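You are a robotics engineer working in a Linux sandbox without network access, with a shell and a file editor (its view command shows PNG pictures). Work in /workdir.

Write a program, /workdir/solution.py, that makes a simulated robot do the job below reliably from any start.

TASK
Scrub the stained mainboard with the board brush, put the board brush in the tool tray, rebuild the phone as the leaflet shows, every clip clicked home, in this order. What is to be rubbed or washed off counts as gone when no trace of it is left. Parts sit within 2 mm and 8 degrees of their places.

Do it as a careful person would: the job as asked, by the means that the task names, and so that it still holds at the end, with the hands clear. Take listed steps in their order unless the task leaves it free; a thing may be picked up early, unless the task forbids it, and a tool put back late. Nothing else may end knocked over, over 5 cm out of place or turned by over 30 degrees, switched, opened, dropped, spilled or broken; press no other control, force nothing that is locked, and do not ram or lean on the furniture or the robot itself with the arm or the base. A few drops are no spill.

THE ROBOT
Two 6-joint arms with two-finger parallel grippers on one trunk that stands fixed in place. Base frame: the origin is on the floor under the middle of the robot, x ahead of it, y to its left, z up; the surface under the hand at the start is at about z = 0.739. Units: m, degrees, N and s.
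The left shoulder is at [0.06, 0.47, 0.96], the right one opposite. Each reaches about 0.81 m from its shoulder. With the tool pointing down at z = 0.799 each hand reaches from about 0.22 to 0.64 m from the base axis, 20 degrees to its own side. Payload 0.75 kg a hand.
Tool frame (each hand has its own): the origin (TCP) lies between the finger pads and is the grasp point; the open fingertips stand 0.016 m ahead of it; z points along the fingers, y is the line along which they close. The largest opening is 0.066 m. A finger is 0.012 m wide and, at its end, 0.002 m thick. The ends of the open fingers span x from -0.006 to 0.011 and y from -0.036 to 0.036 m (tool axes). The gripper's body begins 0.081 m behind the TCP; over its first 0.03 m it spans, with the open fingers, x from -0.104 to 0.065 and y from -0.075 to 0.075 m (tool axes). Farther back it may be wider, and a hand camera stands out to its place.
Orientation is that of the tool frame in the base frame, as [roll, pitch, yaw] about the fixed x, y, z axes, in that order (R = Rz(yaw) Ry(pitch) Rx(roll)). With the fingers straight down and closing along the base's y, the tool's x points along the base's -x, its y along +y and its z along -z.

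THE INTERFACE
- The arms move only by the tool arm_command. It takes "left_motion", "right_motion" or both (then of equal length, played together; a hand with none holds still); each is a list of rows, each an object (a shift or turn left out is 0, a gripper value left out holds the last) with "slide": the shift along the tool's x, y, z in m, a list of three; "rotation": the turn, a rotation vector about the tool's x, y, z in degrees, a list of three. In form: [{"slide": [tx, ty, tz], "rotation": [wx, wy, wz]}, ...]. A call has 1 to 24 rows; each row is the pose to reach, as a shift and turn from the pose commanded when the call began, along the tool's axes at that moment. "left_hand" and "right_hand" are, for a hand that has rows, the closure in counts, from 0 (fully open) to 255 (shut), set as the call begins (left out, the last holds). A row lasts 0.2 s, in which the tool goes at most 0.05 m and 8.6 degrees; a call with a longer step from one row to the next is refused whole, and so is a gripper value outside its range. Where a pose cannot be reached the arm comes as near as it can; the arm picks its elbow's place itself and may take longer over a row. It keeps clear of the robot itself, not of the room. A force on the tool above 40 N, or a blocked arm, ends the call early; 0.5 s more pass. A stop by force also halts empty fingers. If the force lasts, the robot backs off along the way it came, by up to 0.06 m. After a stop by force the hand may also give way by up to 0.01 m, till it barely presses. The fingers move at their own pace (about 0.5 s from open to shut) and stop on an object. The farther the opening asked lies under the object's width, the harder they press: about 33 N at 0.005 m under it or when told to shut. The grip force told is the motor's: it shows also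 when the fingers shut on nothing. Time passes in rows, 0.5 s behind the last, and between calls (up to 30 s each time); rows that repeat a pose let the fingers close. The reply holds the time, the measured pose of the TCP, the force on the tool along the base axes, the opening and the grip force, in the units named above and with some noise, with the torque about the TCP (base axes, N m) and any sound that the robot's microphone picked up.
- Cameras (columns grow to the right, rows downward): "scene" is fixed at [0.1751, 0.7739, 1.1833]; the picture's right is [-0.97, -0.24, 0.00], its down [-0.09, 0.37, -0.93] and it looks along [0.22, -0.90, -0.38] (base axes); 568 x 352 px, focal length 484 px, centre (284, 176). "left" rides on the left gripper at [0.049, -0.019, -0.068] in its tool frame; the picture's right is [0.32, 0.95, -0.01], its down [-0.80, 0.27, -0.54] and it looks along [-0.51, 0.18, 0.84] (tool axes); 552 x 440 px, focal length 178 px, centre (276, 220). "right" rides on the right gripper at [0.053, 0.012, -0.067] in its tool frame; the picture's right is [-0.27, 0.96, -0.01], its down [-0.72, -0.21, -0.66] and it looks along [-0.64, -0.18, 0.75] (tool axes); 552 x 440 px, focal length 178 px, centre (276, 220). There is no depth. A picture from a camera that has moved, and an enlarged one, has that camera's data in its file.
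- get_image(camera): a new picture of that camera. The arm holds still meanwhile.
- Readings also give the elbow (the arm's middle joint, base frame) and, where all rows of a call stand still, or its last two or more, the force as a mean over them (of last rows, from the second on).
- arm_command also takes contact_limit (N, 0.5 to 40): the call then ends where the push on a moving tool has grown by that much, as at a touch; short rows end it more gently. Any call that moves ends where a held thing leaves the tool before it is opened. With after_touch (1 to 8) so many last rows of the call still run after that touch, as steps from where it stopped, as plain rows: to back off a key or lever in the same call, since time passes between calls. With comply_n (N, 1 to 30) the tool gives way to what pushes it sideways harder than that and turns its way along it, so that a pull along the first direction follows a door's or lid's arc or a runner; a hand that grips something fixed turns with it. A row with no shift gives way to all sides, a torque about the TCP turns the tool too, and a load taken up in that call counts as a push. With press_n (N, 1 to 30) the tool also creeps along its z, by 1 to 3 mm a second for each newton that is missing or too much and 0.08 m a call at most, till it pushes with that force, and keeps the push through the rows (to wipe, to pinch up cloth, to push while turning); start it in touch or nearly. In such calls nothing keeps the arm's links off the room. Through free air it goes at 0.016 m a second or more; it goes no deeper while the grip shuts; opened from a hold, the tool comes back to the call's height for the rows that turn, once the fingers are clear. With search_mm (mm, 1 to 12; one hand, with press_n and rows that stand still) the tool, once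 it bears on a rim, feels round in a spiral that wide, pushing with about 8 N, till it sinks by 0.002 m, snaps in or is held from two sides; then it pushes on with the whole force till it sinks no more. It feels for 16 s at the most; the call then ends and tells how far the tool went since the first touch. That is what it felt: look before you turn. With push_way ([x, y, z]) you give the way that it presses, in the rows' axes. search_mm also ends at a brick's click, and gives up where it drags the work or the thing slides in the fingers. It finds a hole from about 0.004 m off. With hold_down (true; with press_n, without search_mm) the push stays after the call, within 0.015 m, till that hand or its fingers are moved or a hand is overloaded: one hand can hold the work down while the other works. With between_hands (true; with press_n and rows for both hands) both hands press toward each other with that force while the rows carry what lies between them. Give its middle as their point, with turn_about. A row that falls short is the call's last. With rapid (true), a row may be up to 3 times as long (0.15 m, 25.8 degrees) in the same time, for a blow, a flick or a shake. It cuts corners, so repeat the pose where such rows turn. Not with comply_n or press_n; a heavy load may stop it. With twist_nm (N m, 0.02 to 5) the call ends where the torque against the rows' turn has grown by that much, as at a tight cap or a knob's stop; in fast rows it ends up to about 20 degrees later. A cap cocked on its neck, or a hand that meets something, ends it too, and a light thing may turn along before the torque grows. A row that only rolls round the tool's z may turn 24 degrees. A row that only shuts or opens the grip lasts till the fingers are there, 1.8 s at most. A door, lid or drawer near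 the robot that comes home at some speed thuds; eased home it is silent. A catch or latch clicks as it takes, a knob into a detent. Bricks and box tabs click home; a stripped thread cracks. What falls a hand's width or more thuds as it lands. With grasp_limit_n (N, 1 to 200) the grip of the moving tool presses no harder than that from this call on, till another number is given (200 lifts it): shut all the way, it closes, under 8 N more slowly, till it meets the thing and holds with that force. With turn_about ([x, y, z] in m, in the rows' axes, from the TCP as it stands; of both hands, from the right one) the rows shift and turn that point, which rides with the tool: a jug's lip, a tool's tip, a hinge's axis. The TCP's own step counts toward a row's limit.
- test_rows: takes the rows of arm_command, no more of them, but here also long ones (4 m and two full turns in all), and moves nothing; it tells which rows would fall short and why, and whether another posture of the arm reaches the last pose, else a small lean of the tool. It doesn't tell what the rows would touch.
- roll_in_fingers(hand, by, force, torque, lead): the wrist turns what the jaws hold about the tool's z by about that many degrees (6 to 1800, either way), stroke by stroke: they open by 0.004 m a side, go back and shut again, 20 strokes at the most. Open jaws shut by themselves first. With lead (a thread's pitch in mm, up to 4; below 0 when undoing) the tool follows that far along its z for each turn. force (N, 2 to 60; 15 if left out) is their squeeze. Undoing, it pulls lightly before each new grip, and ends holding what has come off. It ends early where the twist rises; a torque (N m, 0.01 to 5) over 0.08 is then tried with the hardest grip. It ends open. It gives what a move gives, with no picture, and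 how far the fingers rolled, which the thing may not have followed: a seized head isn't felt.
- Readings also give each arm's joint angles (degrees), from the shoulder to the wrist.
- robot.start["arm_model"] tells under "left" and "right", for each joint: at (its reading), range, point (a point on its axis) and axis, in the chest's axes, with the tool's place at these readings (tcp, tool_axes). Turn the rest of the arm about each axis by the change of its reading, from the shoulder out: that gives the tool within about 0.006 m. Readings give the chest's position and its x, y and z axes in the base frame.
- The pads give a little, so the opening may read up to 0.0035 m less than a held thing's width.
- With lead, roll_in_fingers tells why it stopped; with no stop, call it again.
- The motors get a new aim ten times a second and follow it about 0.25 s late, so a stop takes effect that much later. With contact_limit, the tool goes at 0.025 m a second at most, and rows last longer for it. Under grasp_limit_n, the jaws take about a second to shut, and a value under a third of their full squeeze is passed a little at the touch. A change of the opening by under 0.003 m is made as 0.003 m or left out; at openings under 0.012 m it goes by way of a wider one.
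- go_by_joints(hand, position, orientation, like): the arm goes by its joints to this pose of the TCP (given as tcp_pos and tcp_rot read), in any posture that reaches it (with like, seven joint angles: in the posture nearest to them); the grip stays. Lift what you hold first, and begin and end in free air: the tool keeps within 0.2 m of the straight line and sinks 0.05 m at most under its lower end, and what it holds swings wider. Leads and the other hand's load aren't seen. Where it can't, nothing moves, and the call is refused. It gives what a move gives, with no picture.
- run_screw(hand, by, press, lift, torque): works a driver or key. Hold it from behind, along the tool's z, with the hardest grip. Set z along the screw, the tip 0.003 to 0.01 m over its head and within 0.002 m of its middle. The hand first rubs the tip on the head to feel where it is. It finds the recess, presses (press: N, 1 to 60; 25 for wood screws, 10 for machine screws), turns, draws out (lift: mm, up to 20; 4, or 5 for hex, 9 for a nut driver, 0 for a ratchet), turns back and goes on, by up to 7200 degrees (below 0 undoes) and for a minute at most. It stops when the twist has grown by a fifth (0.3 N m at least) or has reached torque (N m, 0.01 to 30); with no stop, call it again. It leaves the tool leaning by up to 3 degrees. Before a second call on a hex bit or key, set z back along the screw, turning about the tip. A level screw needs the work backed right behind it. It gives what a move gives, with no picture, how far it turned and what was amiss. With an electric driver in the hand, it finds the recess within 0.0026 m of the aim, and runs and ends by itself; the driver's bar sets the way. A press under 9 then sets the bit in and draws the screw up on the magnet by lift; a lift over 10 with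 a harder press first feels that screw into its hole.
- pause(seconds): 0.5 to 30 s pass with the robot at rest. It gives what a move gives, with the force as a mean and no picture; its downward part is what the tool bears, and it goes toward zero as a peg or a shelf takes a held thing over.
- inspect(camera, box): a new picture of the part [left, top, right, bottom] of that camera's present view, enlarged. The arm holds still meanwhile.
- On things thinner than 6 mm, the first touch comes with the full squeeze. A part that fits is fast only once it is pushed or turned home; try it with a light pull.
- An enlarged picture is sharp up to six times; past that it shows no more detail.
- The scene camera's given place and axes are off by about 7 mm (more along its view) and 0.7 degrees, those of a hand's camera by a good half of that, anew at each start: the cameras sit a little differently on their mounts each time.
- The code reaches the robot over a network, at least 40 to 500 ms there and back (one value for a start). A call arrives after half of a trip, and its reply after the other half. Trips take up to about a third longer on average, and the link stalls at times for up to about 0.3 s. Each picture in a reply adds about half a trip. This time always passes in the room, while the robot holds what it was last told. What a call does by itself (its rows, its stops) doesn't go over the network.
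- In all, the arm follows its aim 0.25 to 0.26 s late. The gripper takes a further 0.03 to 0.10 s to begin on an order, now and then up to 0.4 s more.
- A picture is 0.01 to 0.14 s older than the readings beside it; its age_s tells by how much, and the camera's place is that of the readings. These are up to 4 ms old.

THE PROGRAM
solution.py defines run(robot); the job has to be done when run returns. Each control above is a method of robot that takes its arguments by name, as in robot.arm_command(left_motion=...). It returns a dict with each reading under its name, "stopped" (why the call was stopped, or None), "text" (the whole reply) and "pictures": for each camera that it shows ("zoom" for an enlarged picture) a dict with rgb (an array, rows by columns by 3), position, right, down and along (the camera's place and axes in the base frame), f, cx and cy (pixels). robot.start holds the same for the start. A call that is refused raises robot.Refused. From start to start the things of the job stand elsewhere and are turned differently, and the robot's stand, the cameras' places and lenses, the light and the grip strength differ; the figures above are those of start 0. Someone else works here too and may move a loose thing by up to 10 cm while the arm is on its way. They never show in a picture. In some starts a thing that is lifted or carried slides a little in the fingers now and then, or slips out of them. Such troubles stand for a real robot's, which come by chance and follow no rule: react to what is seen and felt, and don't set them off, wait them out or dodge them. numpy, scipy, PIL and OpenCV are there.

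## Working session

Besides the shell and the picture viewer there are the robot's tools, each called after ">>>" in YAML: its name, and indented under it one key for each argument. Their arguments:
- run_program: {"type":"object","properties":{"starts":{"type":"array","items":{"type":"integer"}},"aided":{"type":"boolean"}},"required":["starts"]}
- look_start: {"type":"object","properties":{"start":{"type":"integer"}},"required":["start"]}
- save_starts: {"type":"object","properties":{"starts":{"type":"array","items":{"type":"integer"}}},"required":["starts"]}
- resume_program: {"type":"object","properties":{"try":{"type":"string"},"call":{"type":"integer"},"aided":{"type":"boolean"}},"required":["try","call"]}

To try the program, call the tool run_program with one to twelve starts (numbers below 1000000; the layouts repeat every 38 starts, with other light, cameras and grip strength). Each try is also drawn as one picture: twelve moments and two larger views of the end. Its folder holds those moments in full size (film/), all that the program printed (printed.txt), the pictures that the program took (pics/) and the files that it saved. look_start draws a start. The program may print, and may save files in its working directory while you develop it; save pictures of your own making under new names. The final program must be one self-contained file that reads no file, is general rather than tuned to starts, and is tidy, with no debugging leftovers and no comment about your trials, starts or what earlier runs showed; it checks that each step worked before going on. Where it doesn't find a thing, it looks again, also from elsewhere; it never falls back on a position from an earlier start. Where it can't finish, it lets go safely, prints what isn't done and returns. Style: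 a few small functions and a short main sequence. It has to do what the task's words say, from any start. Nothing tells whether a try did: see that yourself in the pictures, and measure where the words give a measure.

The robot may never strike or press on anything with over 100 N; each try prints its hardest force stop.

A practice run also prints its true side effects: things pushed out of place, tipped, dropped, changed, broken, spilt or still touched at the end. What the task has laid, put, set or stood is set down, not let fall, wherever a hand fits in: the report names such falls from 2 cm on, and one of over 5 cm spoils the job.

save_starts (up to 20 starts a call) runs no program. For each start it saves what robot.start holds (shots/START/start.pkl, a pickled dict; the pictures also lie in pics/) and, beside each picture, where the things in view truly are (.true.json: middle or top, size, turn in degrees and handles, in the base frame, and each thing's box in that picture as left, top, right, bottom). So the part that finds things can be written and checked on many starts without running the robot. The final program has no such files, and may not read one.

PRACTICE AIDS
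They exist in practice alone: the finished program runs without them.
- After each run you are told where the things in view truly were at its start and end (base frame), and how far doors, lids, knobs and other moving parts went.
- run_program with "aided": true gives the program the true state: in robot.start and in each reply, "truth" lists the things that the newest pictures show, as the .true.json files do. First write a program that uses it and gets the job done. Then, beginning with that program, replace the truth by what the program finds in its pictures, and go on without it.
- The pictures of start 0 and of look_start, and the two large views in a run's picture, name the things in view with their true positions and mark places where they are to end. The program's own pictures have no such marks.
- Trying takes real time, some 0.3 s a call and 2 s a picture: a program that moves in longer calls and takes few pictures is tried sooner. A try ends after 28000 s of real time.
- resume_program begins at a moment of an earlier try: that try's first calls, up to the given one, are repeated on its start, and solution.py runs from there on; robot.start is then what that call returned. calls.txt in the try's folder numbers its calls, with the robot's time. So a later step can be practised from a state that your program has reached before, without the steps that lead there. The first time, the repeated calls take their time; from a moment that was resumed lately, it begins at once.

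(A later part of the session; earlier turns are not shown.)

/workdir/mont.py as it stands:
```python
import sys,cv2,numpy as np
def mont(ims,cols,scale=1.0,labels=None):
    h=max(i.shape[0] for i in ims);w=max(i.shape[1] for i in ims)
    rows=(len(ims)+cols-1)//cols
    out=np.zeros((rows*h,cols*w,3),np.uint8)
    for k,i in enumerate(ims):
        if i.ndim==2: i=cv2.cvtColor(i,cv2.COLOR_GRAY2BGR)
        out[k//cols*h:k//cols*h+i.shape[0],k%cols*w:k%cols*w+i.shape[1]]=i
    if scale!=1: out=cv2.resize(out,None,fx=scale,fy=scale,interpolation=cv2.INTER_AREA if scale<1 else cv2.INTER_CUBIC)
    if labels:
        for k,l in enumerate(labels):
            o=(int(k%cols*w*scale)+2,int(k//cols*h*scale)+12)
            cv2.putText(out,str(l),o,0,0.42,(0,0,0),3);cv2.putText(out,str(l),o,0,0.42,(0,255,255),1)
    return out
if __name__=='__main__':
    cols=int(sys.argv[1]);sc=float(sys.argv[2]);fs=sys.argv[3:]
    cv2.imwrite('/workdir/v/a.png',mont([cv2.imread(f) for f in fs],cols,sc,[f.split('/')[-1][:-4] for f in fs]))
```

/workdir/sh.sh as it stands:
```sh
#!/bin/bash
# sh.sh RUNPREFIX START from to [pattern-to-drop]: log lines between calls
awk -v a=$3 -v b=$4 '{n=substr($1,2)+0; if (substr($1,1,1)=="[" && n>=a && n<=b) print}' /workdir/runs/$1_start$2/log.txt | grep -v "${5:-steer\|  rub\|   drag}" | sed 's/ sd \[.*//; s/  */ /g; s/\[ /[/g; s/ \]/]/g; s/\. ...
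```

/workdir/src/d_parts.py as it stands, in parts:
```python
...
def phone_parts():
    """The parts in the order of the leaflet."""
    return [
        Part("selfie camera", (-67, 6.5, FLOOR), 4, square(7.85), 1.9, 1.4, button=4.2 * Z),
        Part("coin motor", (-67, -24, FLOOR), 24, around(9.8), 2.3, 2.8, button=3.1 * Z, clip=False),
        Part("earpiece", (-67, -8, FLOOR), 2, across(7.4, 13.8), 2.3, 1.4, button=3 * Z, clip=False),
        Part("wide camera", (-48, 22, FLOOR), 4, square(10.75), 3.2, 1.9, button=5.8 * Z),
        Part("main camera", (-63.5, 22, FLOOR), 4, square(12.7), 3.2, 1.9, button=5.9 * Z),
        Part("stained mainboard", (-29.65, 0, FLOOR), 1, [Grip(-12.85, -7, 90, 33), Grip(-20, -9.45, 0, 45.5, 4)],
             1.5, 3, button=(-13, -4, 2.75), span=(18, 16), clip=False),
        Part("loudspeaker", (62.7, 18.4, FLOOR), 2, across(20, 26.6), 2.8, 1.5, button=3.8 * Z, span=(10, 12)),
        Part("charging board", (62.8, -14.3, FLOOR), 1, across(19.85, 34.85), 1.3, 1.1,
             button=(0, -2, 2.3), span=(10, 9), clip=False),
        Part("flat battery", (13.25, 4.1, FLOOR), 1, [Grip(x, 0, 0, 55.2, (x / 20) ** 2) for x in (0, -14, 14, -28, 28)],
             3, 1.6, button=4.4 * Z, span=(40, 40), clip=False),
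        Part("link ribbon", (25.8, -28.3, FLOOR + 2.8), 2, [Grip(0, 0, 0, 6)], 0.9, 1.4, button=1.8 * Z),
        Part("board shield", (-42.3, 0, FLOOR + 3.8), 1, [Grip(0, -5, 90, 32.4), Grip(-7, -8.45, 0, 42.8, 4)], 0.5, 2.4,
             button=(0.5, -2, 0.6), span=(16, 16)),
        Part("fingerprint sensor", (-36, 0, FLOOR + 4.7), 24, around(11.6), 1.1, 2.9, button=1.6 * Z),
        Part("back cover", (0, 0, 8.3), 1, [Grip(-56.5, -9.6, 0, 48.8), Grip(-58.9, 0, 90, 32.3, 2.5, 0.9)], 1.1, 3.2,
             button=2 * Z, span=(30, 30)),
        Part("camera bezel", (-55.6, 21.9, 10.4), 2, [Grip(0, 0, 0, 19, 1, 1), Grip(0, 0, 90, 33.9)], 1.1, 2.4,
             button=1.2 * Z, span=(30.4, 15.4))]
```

```bash
cd /workdir; W=170 ./sh.sh 044 202 400 1060 "fit \|steer" | grep -v "h280" | head -90
```

```text
[400] INSPECT 45 board brush h134 score 1.43 like 2 [413.2 -205.1 2.2] off 6 tilt 1 yaw -104 true [409 -203.] 0 -104.0
[400] CHECKPOINT 2 selfie cpu 58
[415] INSPECT 47 selfie h51 score 1.49 like 2 [686.2 188 10.9] off 7 tilt 3 yaw 89 true [679 192.] 0 -90.0
[422] plan selfie left direct [-1 45 0.] [-83 45 -0.] 7.85 cost 4.6
[440] FEEL selfie 0.99 lean 45 left [-6.3 2.8 11.6]
[451] before [0.41 -0.21 0.31 0.58 -0.35 0.44] low 0.01 [3.1 -2.8 -1.8]
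[452] SHUT selfie 7.0 of 7.8
[454] rose 20.6
[456] load 0.70 0.70
[469] load 0.59 0.66
[486] load 0.56 0.72
[486] hover [8.8 4.08 6.56 -1.67 -0.5 0.33] [7.2 -5.2 -2.4]
[502] load 0.74 0.76
[502] hover [0.84 -4.08 5.06 -0.77 0.45 -1.39] [-2.3 0.5 0.9]
[508] load 0.67 0.83
[508] hover [-1.14 -0.18 5.37 1.66 1.03 -0.35] [0.7 -1.3 -1.1]
[523] MISFIT 67 selfie q 0.40 c 0.17 [0.4 -0.4 2.4 -1.1 -2 -0.7] [-67 -3.9 2 -90.] tilt 19
[550] touch left [-0.82 -0.47 -4.33] height -4.30
[563] MISFIT 73 selfie q 0.37 c 0.22 [-0.2 0.1 0.1 -1.6 -1.6 -0.5] [-67.1 -4.9 2 -90.] tilt 17
[584] touch left [-1.37 0.44 -4.] height -3.96
[597] MISFIT 79 selfie q 0.37 c 0.14 [-0.1 2.3 -0 0.9 -0.5 0.2] [-67.1 -4.9 2 -90.] tilt 17
[597] TROUBLE the selfie is not at its seat
[606] INSPECT 80 selfie h51 score 1.03 like 2 [563.1 22.2 26.3] off 13 tilt 19 yaw 98 true [557 27.] 17 -173.0
[613] INSPECT 81 selfie h51 score 1.04 like 4 [563.8 22.4 26.6] off 12 tilt 20 yaw 98 true [557 27.] 17 -173.0
[618] CHANGES [27.95 27.92 24.64 23.15 22.26]
[624] INSPECT 82 selfie h51 score 1.10 like 2 [562.9 22.5 26.6] off 5 tilt 20 yaw 7 true [557 27.] 17 -173.0
[630] INSPECT 83 selfie h51 score 1.12 like 4 [563.2 22.4 26.8] off 5 tilt 18 yaw -173 true [557 27.] 17 -173.0
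[639] plan selfie left STOP [-83 40 0.] [-54 30 0.] 7.85 cost 12.0
[647] TROUBLE the selfie is not where it was
[656] INSPECT 85 selfie h51 score 1.09 like 2 [562.6 21.4 29.1] off 1 tilt 165 yaw -172 true [557 27.] 17 -173.0
[662] INSPECT 86 selfie h51 score 1.07 like 4 [563 21.4 26.4] off 1 tilt 16 yaw 8 true [557 27.] 17 -173.0
[667] CHANGES [3.7]
[673] INSPECT 87 selfie h51 score 1.08 like 2 [563 22.3 26.6] off 5 tilt 19 yaw 7 true [557 27.] 17 -173.0
[679] INSPECT 88 selfie h51 score 1.09 like 4 [562.8 22.1 26.3] off 5 tilt 19 yaw 7 true [557 27.] 17 -173.0
[688] INSPECT 89 selfie h51 score 0.57 like 2 [441.9 -132.3 23.5] off 10 tilt 165 yaw 82 true [557 27.] 17 -173.0
[697] INSPECT 90 selfie h51 score 0.70 like 2 [687.9 186.5 3.7] off 3 tilt 170 yaw -89 true [557 27.] 17 -173.0
[703] INSPECT 91 selfie h51 score 0.53 like 4 [686.8 185.6 6.6] off 5 tilt 154 yaw -139 true [557 27.] 17 -173.0
[712] INSPECT 92 selfie h51 score 0.63 like 2 [703.6 -249.1 9.8] off 7 tilt 3 yaw -13 true [557 27.] 17 -173.0
[718] INSPECT 93 selfie h51 score 0.75 like 4 [693.1 -247.5 21.5] off 13 tilt 159 yaw -14 true [557 27.] 17 -173.0
[725] plan selfie left STOP [-83 40 0.] [-52 35 0.] 7.85 cost 12.0
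[736] TROUBLE the selfie is not where it was
[745] INSPECT 95 selfie h51 score 1.09 like 2 [562.4 21.6 29.1] off 1 tilt 166 yaw -173 true [557 27.] 17 -173.0
[751] INSPECT 96 selfie h51 score 1.07 like 4 [562.6 21.1 26.9] off 1 tilt 17 yaw 8 true [557 27.] 17 -173.0
[756] CHANGES [2.39 1.05]
[762] INSPECT 97 selfie h51 score 1.08 like 2 [563.1 22.2 26.3] off 5 tilt 19 yaw 7 true [557 27.] 17 -173.0
[768] INSPECT 98 selfie h51 score 1.10 like 4 [563.4 22 26.6] off 5 tilt 19 yaw 98 true [557 27.] 17 -173.0
[778] INSPECT 99 selfie h51 score 0.54 like 2 [438.3 -125 0.8] off 2 tilt 75 yaw 121 true [557 27.] 17 -173.0
[788] INSPECT 100 selfie h51 score 0.64 like 2 [687.8 186.9 3.7] off 3 tilt 169 yaw -1 true [557 27.] 17 -173.0
[794] INSPECT 101 selfie h51 score 0.57 like 4 [686 186.8 7.5] off 5 tilt 157 yaw -139 true [557 27.] 17 -173.0
[803] INSPECT 102 selfie h51 score 0.70 like 2 [702.8 -250.1 11.7] off 8 tilt 4 yaw -13 true [557 27.] 17 -173.0
[809] INSPECT 103 selfie h51 score 0.72 like 4 [693.6 -247.8 22.5] off 13 tilt 163 yaw -14 true [557 27.] 17 -173.0
[818] INSPECT 104 selfie h51 score 0.63 like 2 [532.7 22.5 24.6] off 7 tilt 10 yaw 3 true [557 27.] 17 -173.0
[824] INSPECT 105 selfie h51 score 0.68 like 4 [536.2 23.9 29.8] off 10 tilt 131 yaw 177 true [557 27.] 17 -173.0
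[830] INSPECT 106 selfie h51 score 0.61 like 2 [626.3 133.6 5.6] off 2 tilt 155 yaw -12 true [557 27.] 17 -173.0
[836] INSPECT 107 selfie h51 score 0.59 like 4 [629.3 131.4 4.] off 2 tilt 171 yaw -3 true [557 27.] 17 -173.0
[844] plan selfie right STOP [51 40 0.] [57 25 0.] 10.989999999999998 cost 12.0
[867] before [0.4 0.09 -0.61 0.14 -0.35 0.25] low 1.84 [-1.3 -1.5 -1.7]
[868] SHUT selfie 0.8 of 11.0
[868] TROUBLE the fingers missed the selfie
[880] INSPECT 112 selfie h51 score 0.81 like 2 [580 36.9 26.6] off 23 tilt 52 yaw 32 true [558 27.] 0 -173.0
[886] INSPECT 113 selfie h51 score 1.11 like 4 [563.6 21.9 29.4] off 1 tilt 174 yaw 5 true [558 27.] 0 -173.0
[894] CHANGES [23.56 23.08 12.47 11.73 5.48]
[904] INSPECT 114 selfie h51 score 1.01 like 2 [562.1 23.7 28.3] off 3 tilt 15 yaw 102 true [558 27.] 0 -173.0
[910] INSPECT 115 selfie h51 score 1.03 like 4 [563.6 21.8 26.7] off 6 tilt 5 yaw 8 true [558 27.] 0 -173.0
[919] INSPECT 116 selfie h51 score 0.43 like 2 [446.9 -127 -2.2] off 9 tilt 8 yaw 89 true [558 27.] 0 -173.0
[928] INSPECT 117 selfie h51 score 0.65 like 2 [688 186.6 3.7] off 3 tilt 170 yaw 0 true [558 27.] 0 -173.0
[934] INSPECT 118 selfie h51 score 0.59 like 4 [686.2 186.5 7.6] off 5 tilt 157 yaw -138 true [558 27.] 0 -173.0
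[943] INSPECT 119 selfie h51 score 0.69 like 2 [711.3 -250.4 5.] off 10 tilt 124 yaw -100 true [558 27.] 0 -173.0
[949] INSPECT 120 selfie h51 score 0.56 like 4 [702 -249.1 12.] off 7 tilt 4 yaw 77 true [558 27.] 0 -173.0
[958] INSPECT 121 selfie h51 score 0.81 like 2 [533.1 21.1 25.8] off 8 tilt 56 yaw 114 true [558 27.] 0 -173.0
[964] INSPECT 122 selfie h51 score 0.74 like 4 [533.3 21.6 26.6] off 7 tilt 60 yaw 154 true [558 27.] 0 -173.0
[970] INSPECT 123 selfie h51 score 0.58 like 2 [626.5 133.3 5.3] off 2 tilt 158 yaw -6 true [558 27.] 0 -173.0
[977] INSPECT 124 selfie h51 score 0.97 like 2 [565.4 266.6 18.5] off 7 tilt 172 yaw 1 true [558 27.] 0 -173.0
[983] INSPECT 125 selfie h51 score 0.83 like 4 [566.2 264.9 17.1] off 7 tilt 6 yaw 0 true [558 27.] 0 -173.0
[989] INSPECT 126 selfie h51 score 0.95 like 2 [562.5 23.4 28.7] off 4 tilt 16 yaw 103 true [558 27.] 0 -173.0
[995] INSPECT 127 selfie h51 score 1.04 like 4 [564.6 20.5 28.8] off 5 tilt 167 yaw -84 true [558 27.] 0 -173.0
[1001] INSPECT 128 selfie h51 score 0.33 like 2 [546.6 272.7 15.1] off 6 tilt 7 yaw 0 true [558 27.] 0 -173.0
[1007] INSPECT 129 selfie h51 score 0.68 like 2 [589.4 273 6.6] off 8 tilt 176 yaw 0 true [558 27.] 0 -173.0
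[1013] INSPECT 130 selfie h51 score 0.62 like 4 [588.6 274.1 5.3] off 9 tilt 6 yaw 1 true [558 27.] 0 -173.0
[1020] plan selfie right STOP [52 45 0.] [-55 -35 0.] 10.989999999999998 cost 20.8
[1047] before [0.52 0.28 -0.71 -0.05 0.42 0.19] low 2.52 [-3.7 -3.1 2.1]
[1048] SHUT selfie 0.0 of 11.0
[1048] TROUBLE the fingers missed the selfie
[1060] INSPECT 135 selfie h51 score 0.72 like 2 [581.6 35.6 25.2] off 24 tilt 8 yaw 8 true [558 27.] 0 -173.0
```

```bash
cd /workdir; W=210 ./sh.sh 044 202 452 525 | head -40
```

```text
[452] SHUT selfie 7.0 of 7.8
[453] fit 52 l selfie held q 0.64 s 1.5 [0.46 -1.68 -0.94 -0.01 -0.06 -0.31]
[454] rose 20.6
[456] load 0.70 0.70
[456] fit 53 l selfie held q 0.70 s 0.4 [0.23 -1.41 -0.51 0.1 -0.02 -0.23]
[460] fit 54 l phone frame q 0.63 s 2.3 [-3.22 -2.73 -1.83 0.27 -0.15 -0.02]
[464] fit 55 l phone frame q 0.61 s 1.3 [-0.05 -0.21 0.21 0.02 0 0.02]
[469] load 0.59 0.66
[469] fit 56 l selfie held q 0.59 s 0.9 [0.26 -1.55 -0.66 0.03 -0.03 -0.12]
[469] fit 57 l phone frame q 0.45 s 0.9 [0.54 0.16 -0.11 -0.01 -0 -0.1]
[486] load 0.56 0.72
[486] fit 58 l selfie held q 0.72 s 3.9 [7.13 13.46 6.81 -2.81 0.64 0.26]
[486] fit 59 l phone frame q 0.41 s 2.5 [-0.03 0.32 -0.2 0.03 0.13 0.16]
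[486] hover [8.8 4.08 6.56 -1.67 -0.5 0.33] [7.2 -5.2 -2.4]
[502] load 0.74 0.76
[502] fit 60 l selfie held q 0.74 s 2.7 [1.98 -11.11 -3.95 -0.2 1.21 -1.7]
[502] fit 61 l phone frame q 0.47 s 3.0 [0.45 -0.48 -0.12 -0.06 0.1 0.03]
[502] hover [0.84 -4.08 5.06 -0.77 0.45 -1.39] [-2.3 0.5 0.9]
[508] load 0.67 0.83
[508] fit 62 l selfie held q 0.83 s 0.5 [-0.78 -0.64 0.94 1.01 -0.59 -0.07]
[508] fit 63 l phone frame q 0.45 s 2.6 [0.53 0.55 0.02 -0 0.05 -0.04]
[508] hover [-1.14 -0.18 5.37 1.66 1.03 -0.35] [0.7 -1.3 -1.1]
[515] fit 64 l phone frame q 0.62 s 2.0 [0.65 1.46 0.52 0.03 -0.1 0.18]
[519] fit 65 l phone frame q 0.58 s 2.3 [-1.21 -0.19 -0.1 0.01 -0 0.03]
[523] fit 66 l phone frame q 0.56 s 2.9 [-1.04 -0.77 -0.04 -0.08 0.02 0.05]
[523] MISFIT 67 selfie q 0.40 c 0.17 [0.4 -0.4 2.4 -1.1 -2 -0.7] [-67 -3.9 2 -90.] tilt 19
```

```bash
cd /workdir; cat lg.py | head -40; cat mf.py | head -30; sed -n 1,30p off.py
```

```text
"""python3 lg.py RUN fits a b | pics a b | pic list"""
import sys,pickle,glob,cv2,numpy as np
from mont import mont
def rundir(r): return sorted(glob.glob('/workdir/runs/'+(r if '_' in r else '%03d_*'%int(r))))[0]
def load(r):
    L=[]
    for n in sorted(glob.glob(rundir(r)+'/log*.pkl')):
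        f=open(n,'rb')
        try:
            while 1: L.append(pickle.load(f))
        except Exception: pass
    return L
def ids(a):
    o=[]
    for s in a.split(','):
        p=list(map(int,s.split('-')));o+=range(p[0],p[-1]+1)
    return o
if __name__=='__main__':
    L=load(sys.argv[1]);I=ids(sys.argv[3]);sc=float(sys.argv[4]) if len(sys.argv)>4 else 1
    if sys.argv[2]=='fits':
        ims=[cv2.imdecode(l[10],1) for l in L if l[0]=='fit' and l[1] in I];out=mont(ims,min(len(ims),int(1600/300/sc)),sc)
    else:
        P=[l for l in L if l[0]=='pic' and l[1] in I];out=mont([np.uint8(255*(cv2.imdecode(l[5],1)/255)**.8) for l in P],min(len(P),int(1700/552/sc)),sc,[l[1] for l in P])
    cv2.imwrite('/workdir/v/a.png',out)
"""montage of fit pictures from several runs: python3 mf.py RUN scale start:ids ..."""
import sys,cv2,lg,numpy as np
from mont import mont
ims=[];sc=float(sys.argv[2])
for a in sys.argv[3:]:
    s,i=a.split(':');I=lg.ids(i)
    for l in lg.load('%s_start%s'%(sys.argv[1],s)):
        if l[0]=='fit' and l[1] in I:
            im=cv2.imdecode(l[10],1);ims.append(im[:150] if not im[150:].any() else im)
cv2.imwrite('v/a.png',mont(ims,min(len(ims),int(1600/300/sc)),sc))
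"""offline helpers: rebuild views from a run's log"""
from solution import *
import lg,sys
def views(run):
    L=lg.load(run);P={l[1]:l for l in L if l[0]=='pic'};Fs={l[1]:l for l in L if l[0]=='fit'}
    return L,P,Fs
def mkview(P,ids,screens=()):
    v=View()
    for i in ids: p=P[i];v.add(dict(f=p[2],cx=p[3],cy=p[4],rgb=cv2.imdecode(p[5],1)[...,::-1]))
    v.screens=list(screens);v.ids=ids;return v
import glob
def bench(run):
    """the bench after the survey, with its scans' pictures, and the truth"""
    L,P,Fs=views(run);sc=[l for l in L if l[0]=='scans'][0]
    b=DEBUG.restore(None,sorted(glob.glob(lg.rundir(run)+'/ck*.pkl'),key=lambda f:int(f.split('ck')[-1][:-4]))[0])[0]
    return b,P,sc[1],sc[2]
def eye_of(b,p):
    A=[a for a in b.arms if a.side==p[6]][0];return A.pose_at(p[7])@A.mount
def true_pose(b,truth,n):
    def tp(t): return pose(np.r_[(t.get('centre') or t['top'])[:2],t['foot_top_z'][0] if 'foot_top_z' in t else t['top'][2]-.004]*1000,t['yaw']*Z)
    return level(b.phone.pose)@inv(tp(truth['phone frame']))@tp(truth[n])
def ck(run,k):
    for f in sorted(glob.glob(lg.rundir(run)+'/ck*.pkl'),key=lambda f:int(f.split('ck')[-1][:-4])):
        b,kk=DEBUG.restore(None,f)
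        if kk==k: return b
```

```bash
cd /workdir; timeout 100 python3 mf.py 044 1 202:52,53,56,58,60,62,63,67,73,80
```

```text
(no output)
```

View /workdir/v/a.png

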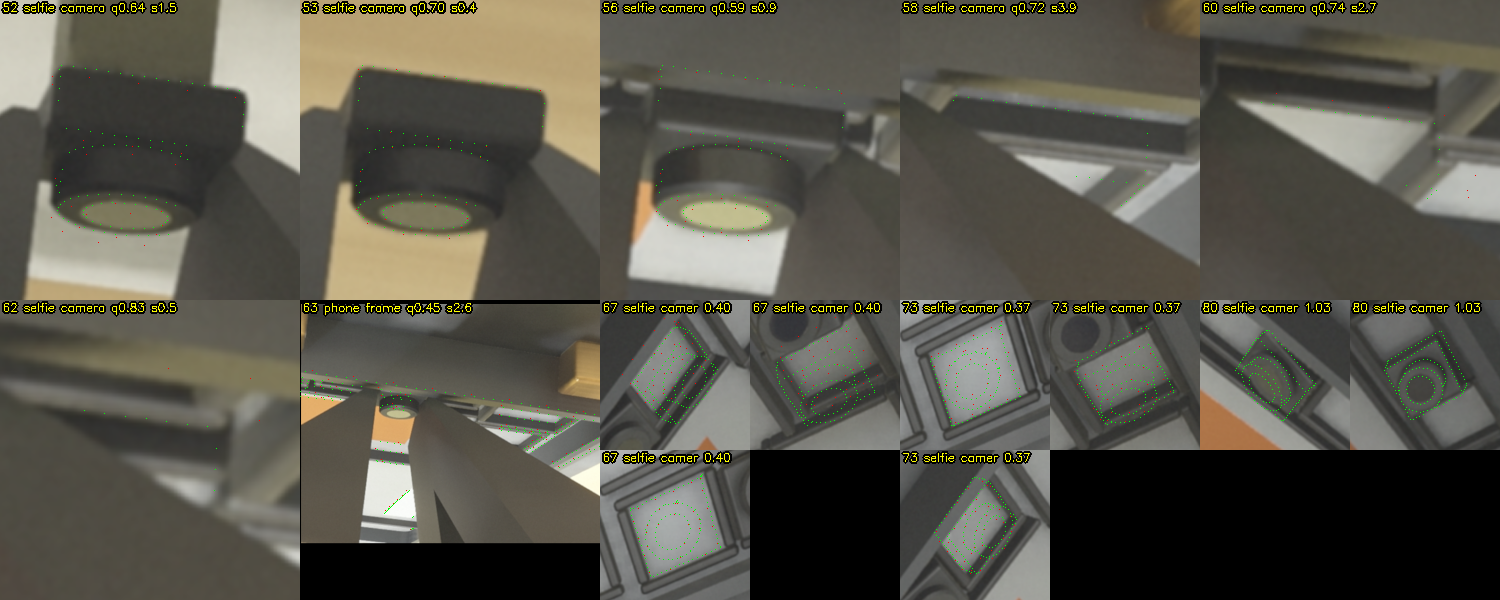

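```bash
cd /workdir; grep -a "fit .*selfie\|plan\|SHUT\|before\|TROUBLE" runs/044_start202/log.txt | sed 's/ sd .*//; s/  */ /g; s/selfie camera/sc/' | awk '/^\[639/{p=1} p' | cut -c1-125 | head -100
```

```text
[639 907s] plan sc left STOP [-83. 40. 0.] [-54. 30. 0.] 7.85 cost 12.0
[647 919s] fit 84 pic 237 l sc q 0.29 s 1.5 [ 2.98 6.76 -2.41 1.08 -0.15 -0.37]
[647 919s] TROUBLE the sc is not where it was
[725 1099s] plan sc left STOP [-83. 40. 0.] [-52. 35. 0.] 7.85 cost 12.0
[736 1115s] fit 94 pic 267 l sc q 0.30 s 1.5 [-0.8 -6.72 -2.51 1.83 -0.17 -0.41]
[736 1115s] TROUBLE the sc is not where it was
[844 1363s] plan sc right STOP [51. 40. 0.] [57. 25. 0.] 10.989999999999998 cost 12.0
[855 1379s] fit 108 pic 305 r sc q 0.64 s 1.3 [ 0.85 -0.5 -2.89 -0.1 3.07 -0.34]
[858 1382s] fit 109 pic 306 r sc q 0.59 s 0.8 [-1.15 0.63 -0.59 0.28 0.26 -0.25]
[862 1388s] fit 110 pic 307 r sc q 0.64 s 0.9 [ 0.85 0.15 -1.68 0.05 -0.39 -0.03]
[866 1391s] fit 111 pic 308 r sc q 0.68 s 0.8 [ 0.77 0.72 -0.98 0.24 -0.19 0.15]
[867 1394s] before [ 0.4 0.09 -0.61 0.14 -0.35 0.25] low 1.84 [-1.3 -1.5 -1.7]
[868 1396s] SHUT sc 0.8 of 11.0
[868 1396s] TROUBLE the fingers missed the sc
[1020 1734s] plan sc right STOP [52. 45. 0.] [-55. -35. 0.] 10.989999999999998 cost 20.8
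[1031 1751s] fit 131 pic 358 r sc q 0.38 s 1.8 [ 2.25 4.6 -3.62 1.14 -3.27 -0.54]
[1034 1754s] fit 132 pic 359 r sc q 0.41 s 1.2 [ 0.06 2.7 0.4 -0.15 0.99 -0.25]
[1038 1759s] fit 133 pic 360 r sc q 0.42 s 2.1 [ 1.89 4.47 -4.36 -0.55 0.44 0.02]
[1042 1762s] fit 134 pic 361 r sc q 0.39 s 1.6 [ 2.9 0.49 -2.57 -0.12 -0.16 0.02]
[1047 1768s] before [ 0.52 0.28 -0.71 -0.05 0.42 0.19] low 2.52 [-3.7 -3.1 2.1]
[1048 1770s] SHUT sc 0.0 of 11.0
[1048 1770s] TROUBLE the fingers missed the sc
[1235 2186s] plan sc left direct [-83. 45. 0.] [-83. 45. -0.] 7.85 cost 11.6
[1242 2198s] fit 160 pic 422 l sc q 0.35 s 2.4 [ -0.88 -12.89 -6.34 -0.01 -0.05 0.49]
[1242 2198s] TROUBLE the sc is not where it was
[1415 2581s] plan sc left STOP [-264. -40. 0.] [-40. -20. 0.] 7.85 cost 9.5
[1423 2592s] fit 185 pic 481 l sc q 0.47 s 2.2 [-0.41 6.73 15.93 -0.41 0.11 -0.82]
[1426 2595s] fit 186 pic 482 l sc q 0.51 s 2.4 [ 1.99 -6.74 16.9 -0.2 0.26 0.66]
[1430 2600s] fit 187 pic 483 l sc q 0.57 s 3.0 [-4.54 -3.16 18.89 -0.23 -0.29 0.41]
[1435 2604s] fit 188 pic 484 l sc q 0.59 s 2.8 [-4.05 -3.1 16.89 -0.15 -0.15 0.27]
[1442 2611s] before [-0.37 -0.65 0.27 -0.52 0.65 0.11] low 1.66 [12.6 -8. -4.5]
[1443 2614s] SHUT sc 0.0 of 7.8
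[1443 2614s] TROUBLE the fingers missed the sc
[1674 3152s] plan sc right STOP [-127. -40. 0.] [57. 45. 0.] 10.989999999999998 cost 20.8
[1686 3173s] fit 222 pic 562 r sc q 0.66 s 3.8 [ 16.88 2.98 -17.99 -0.69 -4.07 0.21]
[1689 3176s] fit 223 pic 563 r sc q 0.66 s 2.5 [-1.69 -1.8 -7.23 1.42 -1.96 0.95]
[1693 3181s] fit 224 pic 564 r sc q 0.85 s 5.4 [ 5.24 -6.75 -27.41 0.72 -0.26 -0.17]
[1699 3186s] fit 225 pic 565 r sc q 0.85 s 3.1 [-0.74 -8.62 -2.84 0.5 -0.1 0.13]
[1704 3192s] before [-0.64 -0.12 -0.05 -0.52 0.43 0.04] low 1.29 [ 4. 3.3 -2.6]
[1705 3194s] SHUT sc 0.0 of 11.0
[1705 3194s] TROUBLE the fingers missed the sc
[1975 3813s] plan sc left direct [-83. 45. 0.] [-83. 45. -0.] 7.85 cost 11.6
[1985 3830s] fit 264 pic 652 l sc q 0.34 s 2.5 [ -2.52 -14.9 -9.38 -0.04 0.03 -0.05]
[1985 3830s] TROUBLE the sc is not where it was
[2245 4433s] plan sc left direct [-83. 45. 0.] [-83. 45. -0.] 7.85 cost 11.6
[2255 4451s] fit 303 pic 738 l sc q 0.38 s 2.3 [ -2.53 -15.34 -6.5 -0.04 0.02 -0.04]
[2258 4454s] fit 304 pic 739 l sc q 0.37 s 2.9 [ 7.65 -15.3 -9.56 -0.1 -0.23 0.08]
[2262 4459s] fit 305 pic 740 l sc q 0.28 s 0.3 [ 0.54 1.47 0.14 0.06 -0.04 -0.16]
[2267 4463s] fit 306 pic 741 l sc q 0.33 s 4.6 [-5.45 28.23 14.05 -0.04 0.16 -0.15]
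[2270 4467s] before [ 0.12 0.27 -0.37 -0.35 0.34 0.3 ] low 0.60 [ 6.5 -3.5 -2. ]
[2271 4474s] SHUT sc 9.9 of 7.8
[2271 4474s] TROUBLE the fingers missed the sc
[2563 5155s] plan sc left STOP [-75. 10. 0.] [60. 45. 0.] 7.85 cost 23.0
[2571 5166s] fit 350 pic 838 l sc q 0.40 s 2.5 [ 3.46 6.03 17.08 -0.63 -1.96 -2.21]
[2574 5170s] fit 351 pic 839 l sc q 0.57 s 4.7 [ -0.46 -13.53 -31.8 0.6 0.19 0.29]
[2579 5174s] fit 352 pic 840 l sc q 0.29 s 2.0 [ 5.46 8.84 -0.25 0.03 0.16 0.74]
[2584 5180s] fit 353 pic 841 l sc q 0.40 s 1.6 [ 1.82 8.11 -1.35 -0.5 -0.02 0.48]
[2602 5196s] before [ 1.16 -1.09 0. -1.22 -0.96 0.05] low 1.87 [-10.4 4.6 -1.5]
[2603 5199s] SHUT sc 0.0 of 7.8
[2603 5199s] TROUBLE the fingers missed the sc
[2909 5864s] plan sc left STOP [-82. 50. 0.] [ 56. -35. 0.] 7.85 cost 24.2
[2917 5877s] fit 399 pic 943 l sc q 0.42 s 2.7 [ -1.99 12.18 -11.16 -0.85 -2.21 -1.35]
[2920 5880s] fit 400 pic 944 l sc q 0.51 s 2.6 [ -2.05 -12.46 -9.43 0.33 -0.17 -0.2 ]
[2924 5885s] fit 401 pic 945 l sc q 0.46 s 3.2 [-8.18 18.86 3.91 -0.62 -0.05 0.29]
[2929 5889s] fit 402 pic 946 l sc q 0.44 s 3.4 [ 5.06 18.91 8.79 -0.77 -0.14 1.17]
[2946 5905s] before [-1.07 0.27 -0.19 0.38 1.14 0.53] low 2.94 [ 1.2 -1.6 0.3]
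[2947 5907s] SHUT sc 6.8 of 7.8
[2949 5907s] fit 403 pic 947 l sc held q 0.19 s 0.3 [-0.1 0.04 -0.11 0.04 0.07 0.04]
[2970 5940s] plan sc left STOP [-123. -35. 0.] [61. 55. 0.] 7.85 cost 12.1
[2977 5952s] fit 405 pic 957 l sc q 0.79 s 0.7 [ 0.8 -0.22 -2.39 0.03 1.77 -0.55]
[2980 5955s] fit 406 pic 958 l sc q 0.87 s 0.6 [ 0.64 -1.69 0.09 0.63 -0.71 0.44]
[2984 5960s] fit 407 pic 959 l sc q 0.43 s 1.1 [ 0.74 6.91 0.69 -0.2 0.09 -0.21]
[2992 5968s] fit 408 pic 960 l sc q 0.75 s 0.2 [ 0.47 -0.75 0.83 0.25 0.15 -0. ]
[2993 5970s] before [ 0.07 0.12 0.12 -0.19 0.14 -0.25] low 1.40 [ 2.1 -3.3 -1. ]
[2994 5972s] SHUT sc 6.8 of 7.8
[2995 5972s] fit 409 pic 961 l sc held q 0.95 s 1.0 [ 0.31 -0.2 1.43 -0.01 0.02 0.09]
[3016 6005s] plan sc left STOP [-119. -35. 0.] [61. 55. 0.] 7.85 cost 11.9
[3023 6017s] fit 411 pic 971 l sc q 0.77 s 0.5 [ 0.85 0.18 -1.04 1.1 -0.71 0.38]
[3026 6020s] fit 412 pic 972 l sc q 0.89 s 0.3 [-1.03 -0.87 -0.33 0.3 0.24 0.12]
[3030 6025s] fit 413 pic 973 l sc q 0.08 s 1.6 [-10.74 -1.06 -1.48 -0.03 -0.56 0.61]
[3030 6025s] TROUBLE the sc is not where it was
[3046 6046s] plan sc left STOP [61. 50. 0.] [ 54. -40. 0.] 7.85 cost 12.0
[3055 6064s] fit 415 pic 984 l sc q 0.75 s 0.5 [-2.02 1.01 0.77 0.71 -0.76 -0.62]
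[3058 6067s] fit 416 pic 985 l sc q 0.69 s 0.5 [ 1.23 1.45 0.08 0.2 -0. 0.55]
[3062 6072s] fit 417 pic 986 l sc q 0.63 s 1.0 [-1.37 -7.1 -2.77 0.27 0.11 -0. ]
[3069 6079s] fit 418 pic 987 l sc q 0.69 s 0.4 [ 0.35 1.28 0.5 -0.12 -0.03 0.28]
[3079 6089s] before [ 0.43 0.32 0.33 -0.66 -0.47 -0.24] low 0.92 [-3.1 4.5 -0.4]
[3080 6091s] SHUT sc 6.8 of 7.8
[3081 6091s] fit 419 pic 988 l sc held q 0.49 s 3.1 [-1.06 -8.4 -1.19 0.33 0.06 0.05]
[3101 6120s] plan sc left STOP [-128. 50. 0.] [ 54. -40. 0.] 7.85 cost 12.8
[3109 6131s] fit 421 pic 999 l sc q 0.76 s 0.4 [-0.15 0.44 -0.36 -0.87 0.52 0.25]
[3112 6134s] fit 422 pic 1000 l sc q 0.72 s 0.8 [-0.7 -1.81 0.86 0.94 0.1 -0.14]
[3116 6139s] fit 423 pic 1001 l sc q 0.67 s 0.5 [-0.03 -0.92 -0.01 0.4 -0.04 0.22]
[3122 6146s] fit 424 pic 1002 l sc q 0.12 s 1.0 [-0.88 0.83 6.31 -0.38 -0.01 -0.03]
[3122 6146s] TROUBLE the sc is not where it was
[3139 6167s] plan sc left STOP [-129. 50. 0.] [ 54. -40. 0.] 7.85 cost 13.0
[3147 6178s] fit 426 pic 1013 l sc q 0.69 s 0.5 [ 0.26 -0.45 0.54 0.03 -1.64 -0.21]
[3150 6181s] fit 427 pic 1014 l sc q 0.71 s 0.7 [ 2.01 -1.21 1.35 0.59 0.47 -0.03]
[3154 6187s] fit 428 pic 1015 l sc q 0.68 s 0.4 [ 1.41 -0.42 0.57 0.24 0.13 0.08]
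[3163 6195s] fit 429 pic 1016 l sc q 0.68 s 0.4 [ 1.63 -0.55 0.5 0.25 0.13 0.03]
```

```bash
cd /workdir; grep -a "plan\|SHUT\|before\|TROUBLE\|FEEL\|drag\|INSPECT" runs/044_start193/log.txt | sed 's/ sd .*//; s/  */ /g; s/coin motor/cm/' | awk -F'[[ ]' '$2>640 && $2<1480' | awk '/INSPECT/{l=$0;next} /plan/{print l} {print}' | grep -v "fingers missed" | cut -c1-135 | head -100
```

```text
[652 1015s] INSPECT 85 cm h280 score 0.47 like 2 [447.6 247.9 3.3] off 5 tilt 69 yaw -11 true [525. 134.] 0 86.0
[659 1020s] plan cm left direct [-92. 30. 0.] [-38. 30. 0.] 9.8 cost 5.1
[677 1048s] FEEL cm -0.02 lean 30 left [-6.1 3.1 8.7]
[686 1057s] before [-0.35 -0.16 0.56 -0.27 -0.31 -0.05] low -0.84 [ 1.8 -0.8 0.2]
[687 1060s] SHUT cm 9.0 of 9.8
[691 1062s] TROUBLE the cm has swung round in the fingers
[712 1095s] INSPECT 93 cm h51 score 1.27 like 4 [386.4 -9.5 -2.3] off 4 tilt 8 yaw -41 true [389. -9.] 0 95.0
[720 1134s] plan cm right direct [-206. -35. 0.] [-113. -35. -0.] 9.8 cost 4.2
[744 1171s] FEEL cm 2.98 lean -35 right [-0.3 -1.1 10.4]
[747 1173s] drag [ 0.68 -0.37 0.12] [ 2.9 11. 0.3]
[748 1174s] drag [ 0.7 -0.44 0.11] [-2.1 -1.6 2.6]
[749 1175s] drag [ 0.66 -0.46 0.25] [ 1.6 14.6 0.4]
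[750 1176s] drag [ 0.6 -0.59 0.23] [-0.5 5. 0.3]
[751 1177s] drag [ 0.66 -0.59 0.22] [ 1.2 12.4 -0.4]
[752 1177s] drag [ 0.53 -0.65 0.22] [-1.8 8. 0.7]
[753 1178s] drag [-15.64 10.28 -1.21] [ 2.3 4.3 -1. ]
[754 1180s] before [14.6 2.95 10.1 -0.71 -0.07 0.88] low 0.08 [ -5.7 -13.8 4.7]
[755 1181s] SHUT cm 0.0 of 9.8
[770 1205s] INSPECT 99 cm h51 score 1.22 like 4 [387.1 -8.8 -0.7] off 1 tilt 3 yaw 1 true [389. -9.] 0 95.0
[777 1240s] plan cm right direct [-209. -35. 0.] [-113. -35. -0.] 9.8 cost 4.2
[797 1271s] FEEL cm 2.38 lean -35 right [ 1.8 3.6 10.4]
[800 1273s] drag [ 1.08 -0.71 0.03] [-2.3 -2.6 0. ]
[801 1274s] drag [ 1. -0.66 0.11] [ 2.9 9.1 -1.6]
[802 1275s] drag [ 0.93 -0.72 0.13] [ 4.6 16.8 -0.8]
[803 1276s] drag [ 0.85 -0.82 0.07] [ 2. 12.4 0. ]
[804 1277s] drag [-8.25 6.71 -0.13] [ 3.9 10.7 -0.7]
[805 1278s] before [ 8.8 1.52 5.99 -0.48 -0.21 0.13] low 0.07 [ 3.2 12.2 4.1]
[806 1280s] SHUT cm 0.2 of 9.8
[840 1363s] INSPECT 107 cm h51 score 1.23 like 4 [382.9 -7.2 -0.2] off 3 tilt 6 yaw 2 true [385. -8.] 0 101.0
[847 1374s] plan cm right direct [-28. 40. 0.] [67. 40. 0.] 9.8 cost 4.2
[866 1405s] FEEL cm 1.23 lean 39 right [ -5. -12.9 10.1]
[870 1409s] drag [ 1.28 -1.18 -0.02] [0.3 0.6 0.6]
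[871 1410s] drag [ 1.24 -1.29 0.03] [ 4.6 16.6 -1.2]
[872 1410s] drag [ 1.23 -1.16 0.04] [ 0.6 5.6 -0.3]
[873 1411s] drag [ 1.21 -1.2 0.03] [ 0.6 6.6 -0.3]
[874 1412s] drag [ 0.17 -0.49 0.11] [ 2.3 15.7 -0.7]
[875 1413s] drag [ 0.16 -0.51 0.09] [ 3.9 17.6 -0.4]
[876 1414s] drag [-14.18 10.46 -0.1 ] [ 4.1 8.7 -1. ]
[877 1415s] before [-13.66 -2.41 11.22 1.98 0.92 1.41] low 0.03 [-0.5 -4.1 2.8]
[878 1417s] SHUT cm 0.0 of 9.8
[911 1499s] INSPECT 115 cm h51 score 1.23 like 4 [383.1 -8. -0.9] off 3 tilt 4 yaw 1 true [385. -8.] 0 101.0
[918 1509s] plan cm right direct [-224. 40. 0.] [67. 40. 0.] 9.8 cost 4.2
[936 1537s] FEEL cm 1.22 lean 39 right [-7.6 -5. 9.8]
[939 1539s] drag [-1.46 0.73 -0.12] [9.1 5.8 0. ]
[940 1540s] drag [-1.34 0.87 -0.1 ] [ 4.2 2. -1.5]
[941 1541s] drag [-1.33 0.9 -0.17] [11.7 7.5 -1.2]
[942 1542s] drag [-1.33 0.9 -0.17] [ 3.5 -0.2 0.8]
[943 1543s] drag [-1.34 0.97 -0.17] [7.5 1.4 0.9]
[944 1544s] drag [13.29 -8.75 -1.28] [ 4. 5.4 -0.7]
[945 1545s] before [-13.07 2.85 10.25 -1.05 0.56 -2.24] low 0.42 [-4.6 -5.2 3.1]
[946 1547s] SHUT cm 0.6 of 9.8
[980 1630s] INSPECT 123 cm h51 score 1.22 like 4 [383.1 -8. -0.9] off 3 tilt 3 yaw 3 true [385. -8.] 0 101.0
[987 1641s] plan cm right direct [-72. -35. 0.] [-113. -35. -0.] 9.8 cost 4.2
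[1007 1675s] FEEL cm 2.46 lean -35 right [-3.7 -1.5 6.7]
[1009 1676s] before [-0.17 2.82 -0.31 -1.19 -0.16 -0.66] low -0.08 [2.6 1.8 3.3]
[1010 1679s] SHUT cm 0.0 of 9.8
[1025 1703s] INSPECT 129 cm h51 score 1.24 like 4 [386. -2.9 0. ] off 6 tilt 5 yaw 141 true [388. -4.] 0 99.0
[1032 1738s] plan cm right direct [-204. -35. 0.] [-113. -35. -0.] 9.8 cost 4.1
[1052 1770s] FEEL cm 2.09 lean -34 right [ 0.7 1.7 10.6]
[1055 1773s] drag [ 0.84 -0.52 0.11] [-1.1 -1.7 0.5]
[1056 1774s] drag [ 0.84 -0.52 0.11] [-0.3 3.5 -0.5]
[1057 1774s] drag [ 0.77 -0.41 0.12] [ 4.5 15.1 0. ]
[1058 1775s] drag [ 0.68 -0.55 0.08] [ 2.2 12.1 0.7]
[1059 1776s] drag [ 0.59 -0.47 0.15] [ 3.1 16.5 -0.5]
[1060 1777s] drag [-11.76 9.39 -0.38] [1.4 2.9 0.7]
[1061 1778s] before [11.81 3.94 8.23 -0.82 -0.35 0.86] low -0.05 [1.1 1.9 3. ]
[1062 1780s] SHUT cm 0.0 of 9.8
[1077 1804s] INSPECT 135 cm h51 score 1.23 like 4 [385.9 -2.7 -0.4] off 0 tilt 7 yaw -60 true [388. -4.] 0 99.0
[1084 1839s] plan cm right direct [-225. 40. 0.] [67. 40. 0.] 9.8 cost 4.2
[1104 1869s] FEEL cm 1.16 lean 39 right [-3.6 -2.8 8.8]
[1107 1871s] drag [-1.89 0.41 -0.22] [ 8.3 7.1 -0.5]
[1108 1872s] drag [-1.8 0.56 -0.13] [15.2 11.6 -1.5]
[1109 1873s] drag [-0.72 0.73 0.05] [ 7.4 5. -0.5]
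[1110 1874s] drag [-0.51 0.76 0.02] [10.4 5.5 -1.1]
[1111 1875s] drag [-0.53 0.77 0.03] [13.8 8.5 -0.5]
[1112 1876s] drag [10.3 -5.82 -0.36] [3.5 4.2 0.9]
[1113 1877s] before [-8.9 3.21 7.16 -0.78 0.17 -1.18] low 0.20 [-8.9 -8.4 5.1]
[1114 1879s] SHUT cm 0.0 of 9.8
[1147 1960s] INSPECT 143 cm h51 score 1.23 like 4 [385.4 -7.3 -0.5] off 5 tilt 3 yaw 132 true [387. -9.] 0 106.0
[1154 1971s] plan cm right direct [-168. -35. 0.] [-113. -35. -0.] 9.8 cost 4.4
[1173 2002s] FEEL cm 2.38 lean -35 right [0.6 1.7 9. ]
[1175 2003s] before [-0.43 -0.28 -0.35 0.28 0.26 0.09] low 0.03 [0.9 4.2 4.5]
[1176 2005s] SHUT cm 0.0 of 9.8
[1192 2031s] INSPECT 149 cm h51 score 1.23 like 4 [393. -6.3 -0.8] off 8 tilt 3 yaw -26 true [395. -8.] 0 95.0
[1199 2066s] plan cm right direct [-11. 40. 0.] [67. 40. 0.] 9.8 cost 4.4
[1218 2098s] FEEL cm 1.97 lean 40 right [-3. -8.3 10.3]
[1222 2102s] drag [ 1.07 -0.47 0.15] [0.7 6.1 0.5]
[1223 2103s] drag [ 1. -0.38 0.15] [-3.3 -3.2 1.8]
[1224 2103s] drag [ 0.98 -0.58 0.26] [-1. 5.3 0.8]
[1225 2104s] drag [ 0.96 -0.51 0.16] [-3.7 -0.4 0.9]
[1226 2105s] drag [ 0.9 -0.37 0.12] [-4.3 -2.9 0.7]
[1227 2106s] drag [ 0.87 -0.42 0.25] [-2.2 4.8 0.3]
[1228 2107s] drag [-9.47 6.35 -0.07] [ 1. 3.4 -1. ]
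[1229 2108s] before [-10.25 -5.58 8.49 0.6 0.65 0.91] low 0.03 [ 0.4 -1.5 1.9]
[1230 2110s] SHUT cm 0.0 of 9.8
[1245 2133s] INSPECT 155 cm h51 score 1.23 like 4 [392.5 -7.6 -0.8] off 1 tilt 6 yaw 131 true [394. -9.] 0 95.0
[1252 2168s] plan cm right direct [26. 35. 0.] [67. 35. 0.] 9.8 cost 4.5
[1272 2200s] FEEL cm 1.99 lean 35 right [0.5 1. 9.1]
[1275 2202s] drag [-0.59 -0.05 0. ] [ 3.1 2.8 -1.7]
[1276 2203s] drag [-0.61 0.02 0.02] [ 2.3 0.3 -0.1]
```

```bash
cd /workdir; timeout 100 python3 t69.py "coin motor" table | cut -c1-130 | tail -32
```

```text
table -5:x-0.3,y-0.7,z2.0 ok | -15:x0.1,y0.0,z3.6 MISS | 15:x0.2,y0.3,z1.4 ok | 15:x0.9,y-0.0,z0.5 ok | -20:x-0.3,y-0.2,z1.2 ok | 
```

```bash
cd /workdir; grep -a "plan\|TROUBLE\|CHECKPOINT\|INSPECT\|CHANGES" runs/044_start219/log.txt | sed 's/ sd .*//; s/  */ /g; s/ camera//; s/like /n/;s/INSPECT/I/' | awk -F'[[ ]' '$2>900 && $2<1700' | cut -c1-125 | head -70
```

```text
[903 1464s] I 123 earpiece h53 score 1.88 n2 [349.7 31.7 -1.1] off 0 tilt 1 yaw -58 true [348. 34.] 0 -58.0
[903 1464s] plan earpiece right direct [-238. 35. 0.] [43. 35. -0.] 13.8 cost 4.0
[937 1518s] TROUBLE stopped in row 4 (right hand): the held thing left the tool; the commanded pose is now the measured one
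[946 1531s] I 129 earpiece h53 score 1.89 n2 [347.1 31.7 -0.6] off 3 tilt 2 yaw 122 true [346. 34.] 0 -58.0
[946 1531s] plan earpiece right direct [-238. 40. 0.] [43. 40. -0.] 13.8 cost 4.2
[1032 1664s] CHECKPOINT 5 wide cpu 106
[1041 1683s] I 148 wide h280 score 1.58 n2 [510.1 76.2 11.2] off 3 tilt 120 yaw 14 true [509. 75.] 123 14.0
[1047 1698s] I 149 wide h54 score 1.61 n2 [509.5 75.7 10.7] off 5 tilt 122 yaw -75 true [509. 75.] 123 14.0
[1054 1709s] plan wide left STOP [-76. 10. 0.] [64. 50. 0.] 10.75 cost 9.9
[1097 1782s] I 155 wide h54 score 1.47 n2 [358.8 150.9 5.7] off 5 tilt 179 yaw 155 true [357. 152.] 180 155.0
[1104 1793s] plan wide left STOP [65. 50. 0.] [ 56. -40. 0.] 10.75 cost 12.1
[1144 1860s] I 161 wide h54 score 1.27 n2 [417.2 67.3 4.3] off 8 tilt 88 yaw 73 true [414. 67.] 90 143.0
[1150 1877s] I 162 wide h54 score 1.29 n4 [417. 67.5 3.6] off 8 tilt 89 yaw 89 true [414. 67.] 90 143.0
[1158 1916s] plan wide left STOP [-127. -30. 0.] [63. 50. 0.] 10.75 cost 4.3
[1200 1990s] I 168 wide h54 score 1.59 n2 [364.9 134. -0.5] off 6 tilt 3 yaw 64 true [364. 135.] 0 -26.0
[1207 2000s] plan wide right direct [64. 35. 0.] [43. 35. -0.] 10.75 cost 3.4
[1322 2170s] CHECKPOINT 6 main cpu 191
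[1331 2189s] I 187 main h280 score 1.58 n2 [492.3 127.3 4.5] off 3 tilt 3 yaw -104 true [490. 129.] 0 -15.0
[1337 2204s] I 188 main h56 score 1.44 n2 [491.7 127.3 3.5] off 1 tilt 4 yaw -15 true [490. 129.] 0 -15.0
[1344 2216s] plan main left STOP [-105. 0. 0.] [-35. 0. 0.] 12.7 cost 5.7
[1385 2282s] I 194 main h56 score 1.62 n2 [380.9 142.7 -0.7] off 1 tilt 1 yaw 55 true [380. 145.] 0 55.0
[1385 2282s] plan main right direct [55. 40. 0.] [43. 40. -0.] 12.7 cost 3.9
[1515 2471s] CHECKPOINT 7 stained mainboard cpu 221
[1524 2484s] I 215 stained mainboard h88 score 1.43 n2 [529.4 221.7 13.6] off 1 tilt 1 yaw -87 true [528. 224.] 0 -87.0
[1531 2491s] plan stained mainboard left STOP [3. 0. 0.] [-30. 0. 0.] 33.0 cost 15.0
[1566 2549s] I 221 stained mainboard h88 score 1.48 n2 [382. 102.8 -0.4] off 1 tilt 1 yaw -120 true [380. 105.] 0 -120.0
[1573 2556s] plan stained mainboard right direct [60. 35. 0.] [43. 35. -0.] 45.5 cost 9.6
[1685 2718s] CHECKPOINT 8 loudspeaker cpu 232
[1694 2734s] I 242 loudspeaker h280 score 1.85 n2 [513. 148.4 13.7] off 1 tilt 1 yaw 78 true [510. 151.] 0 77.0
```

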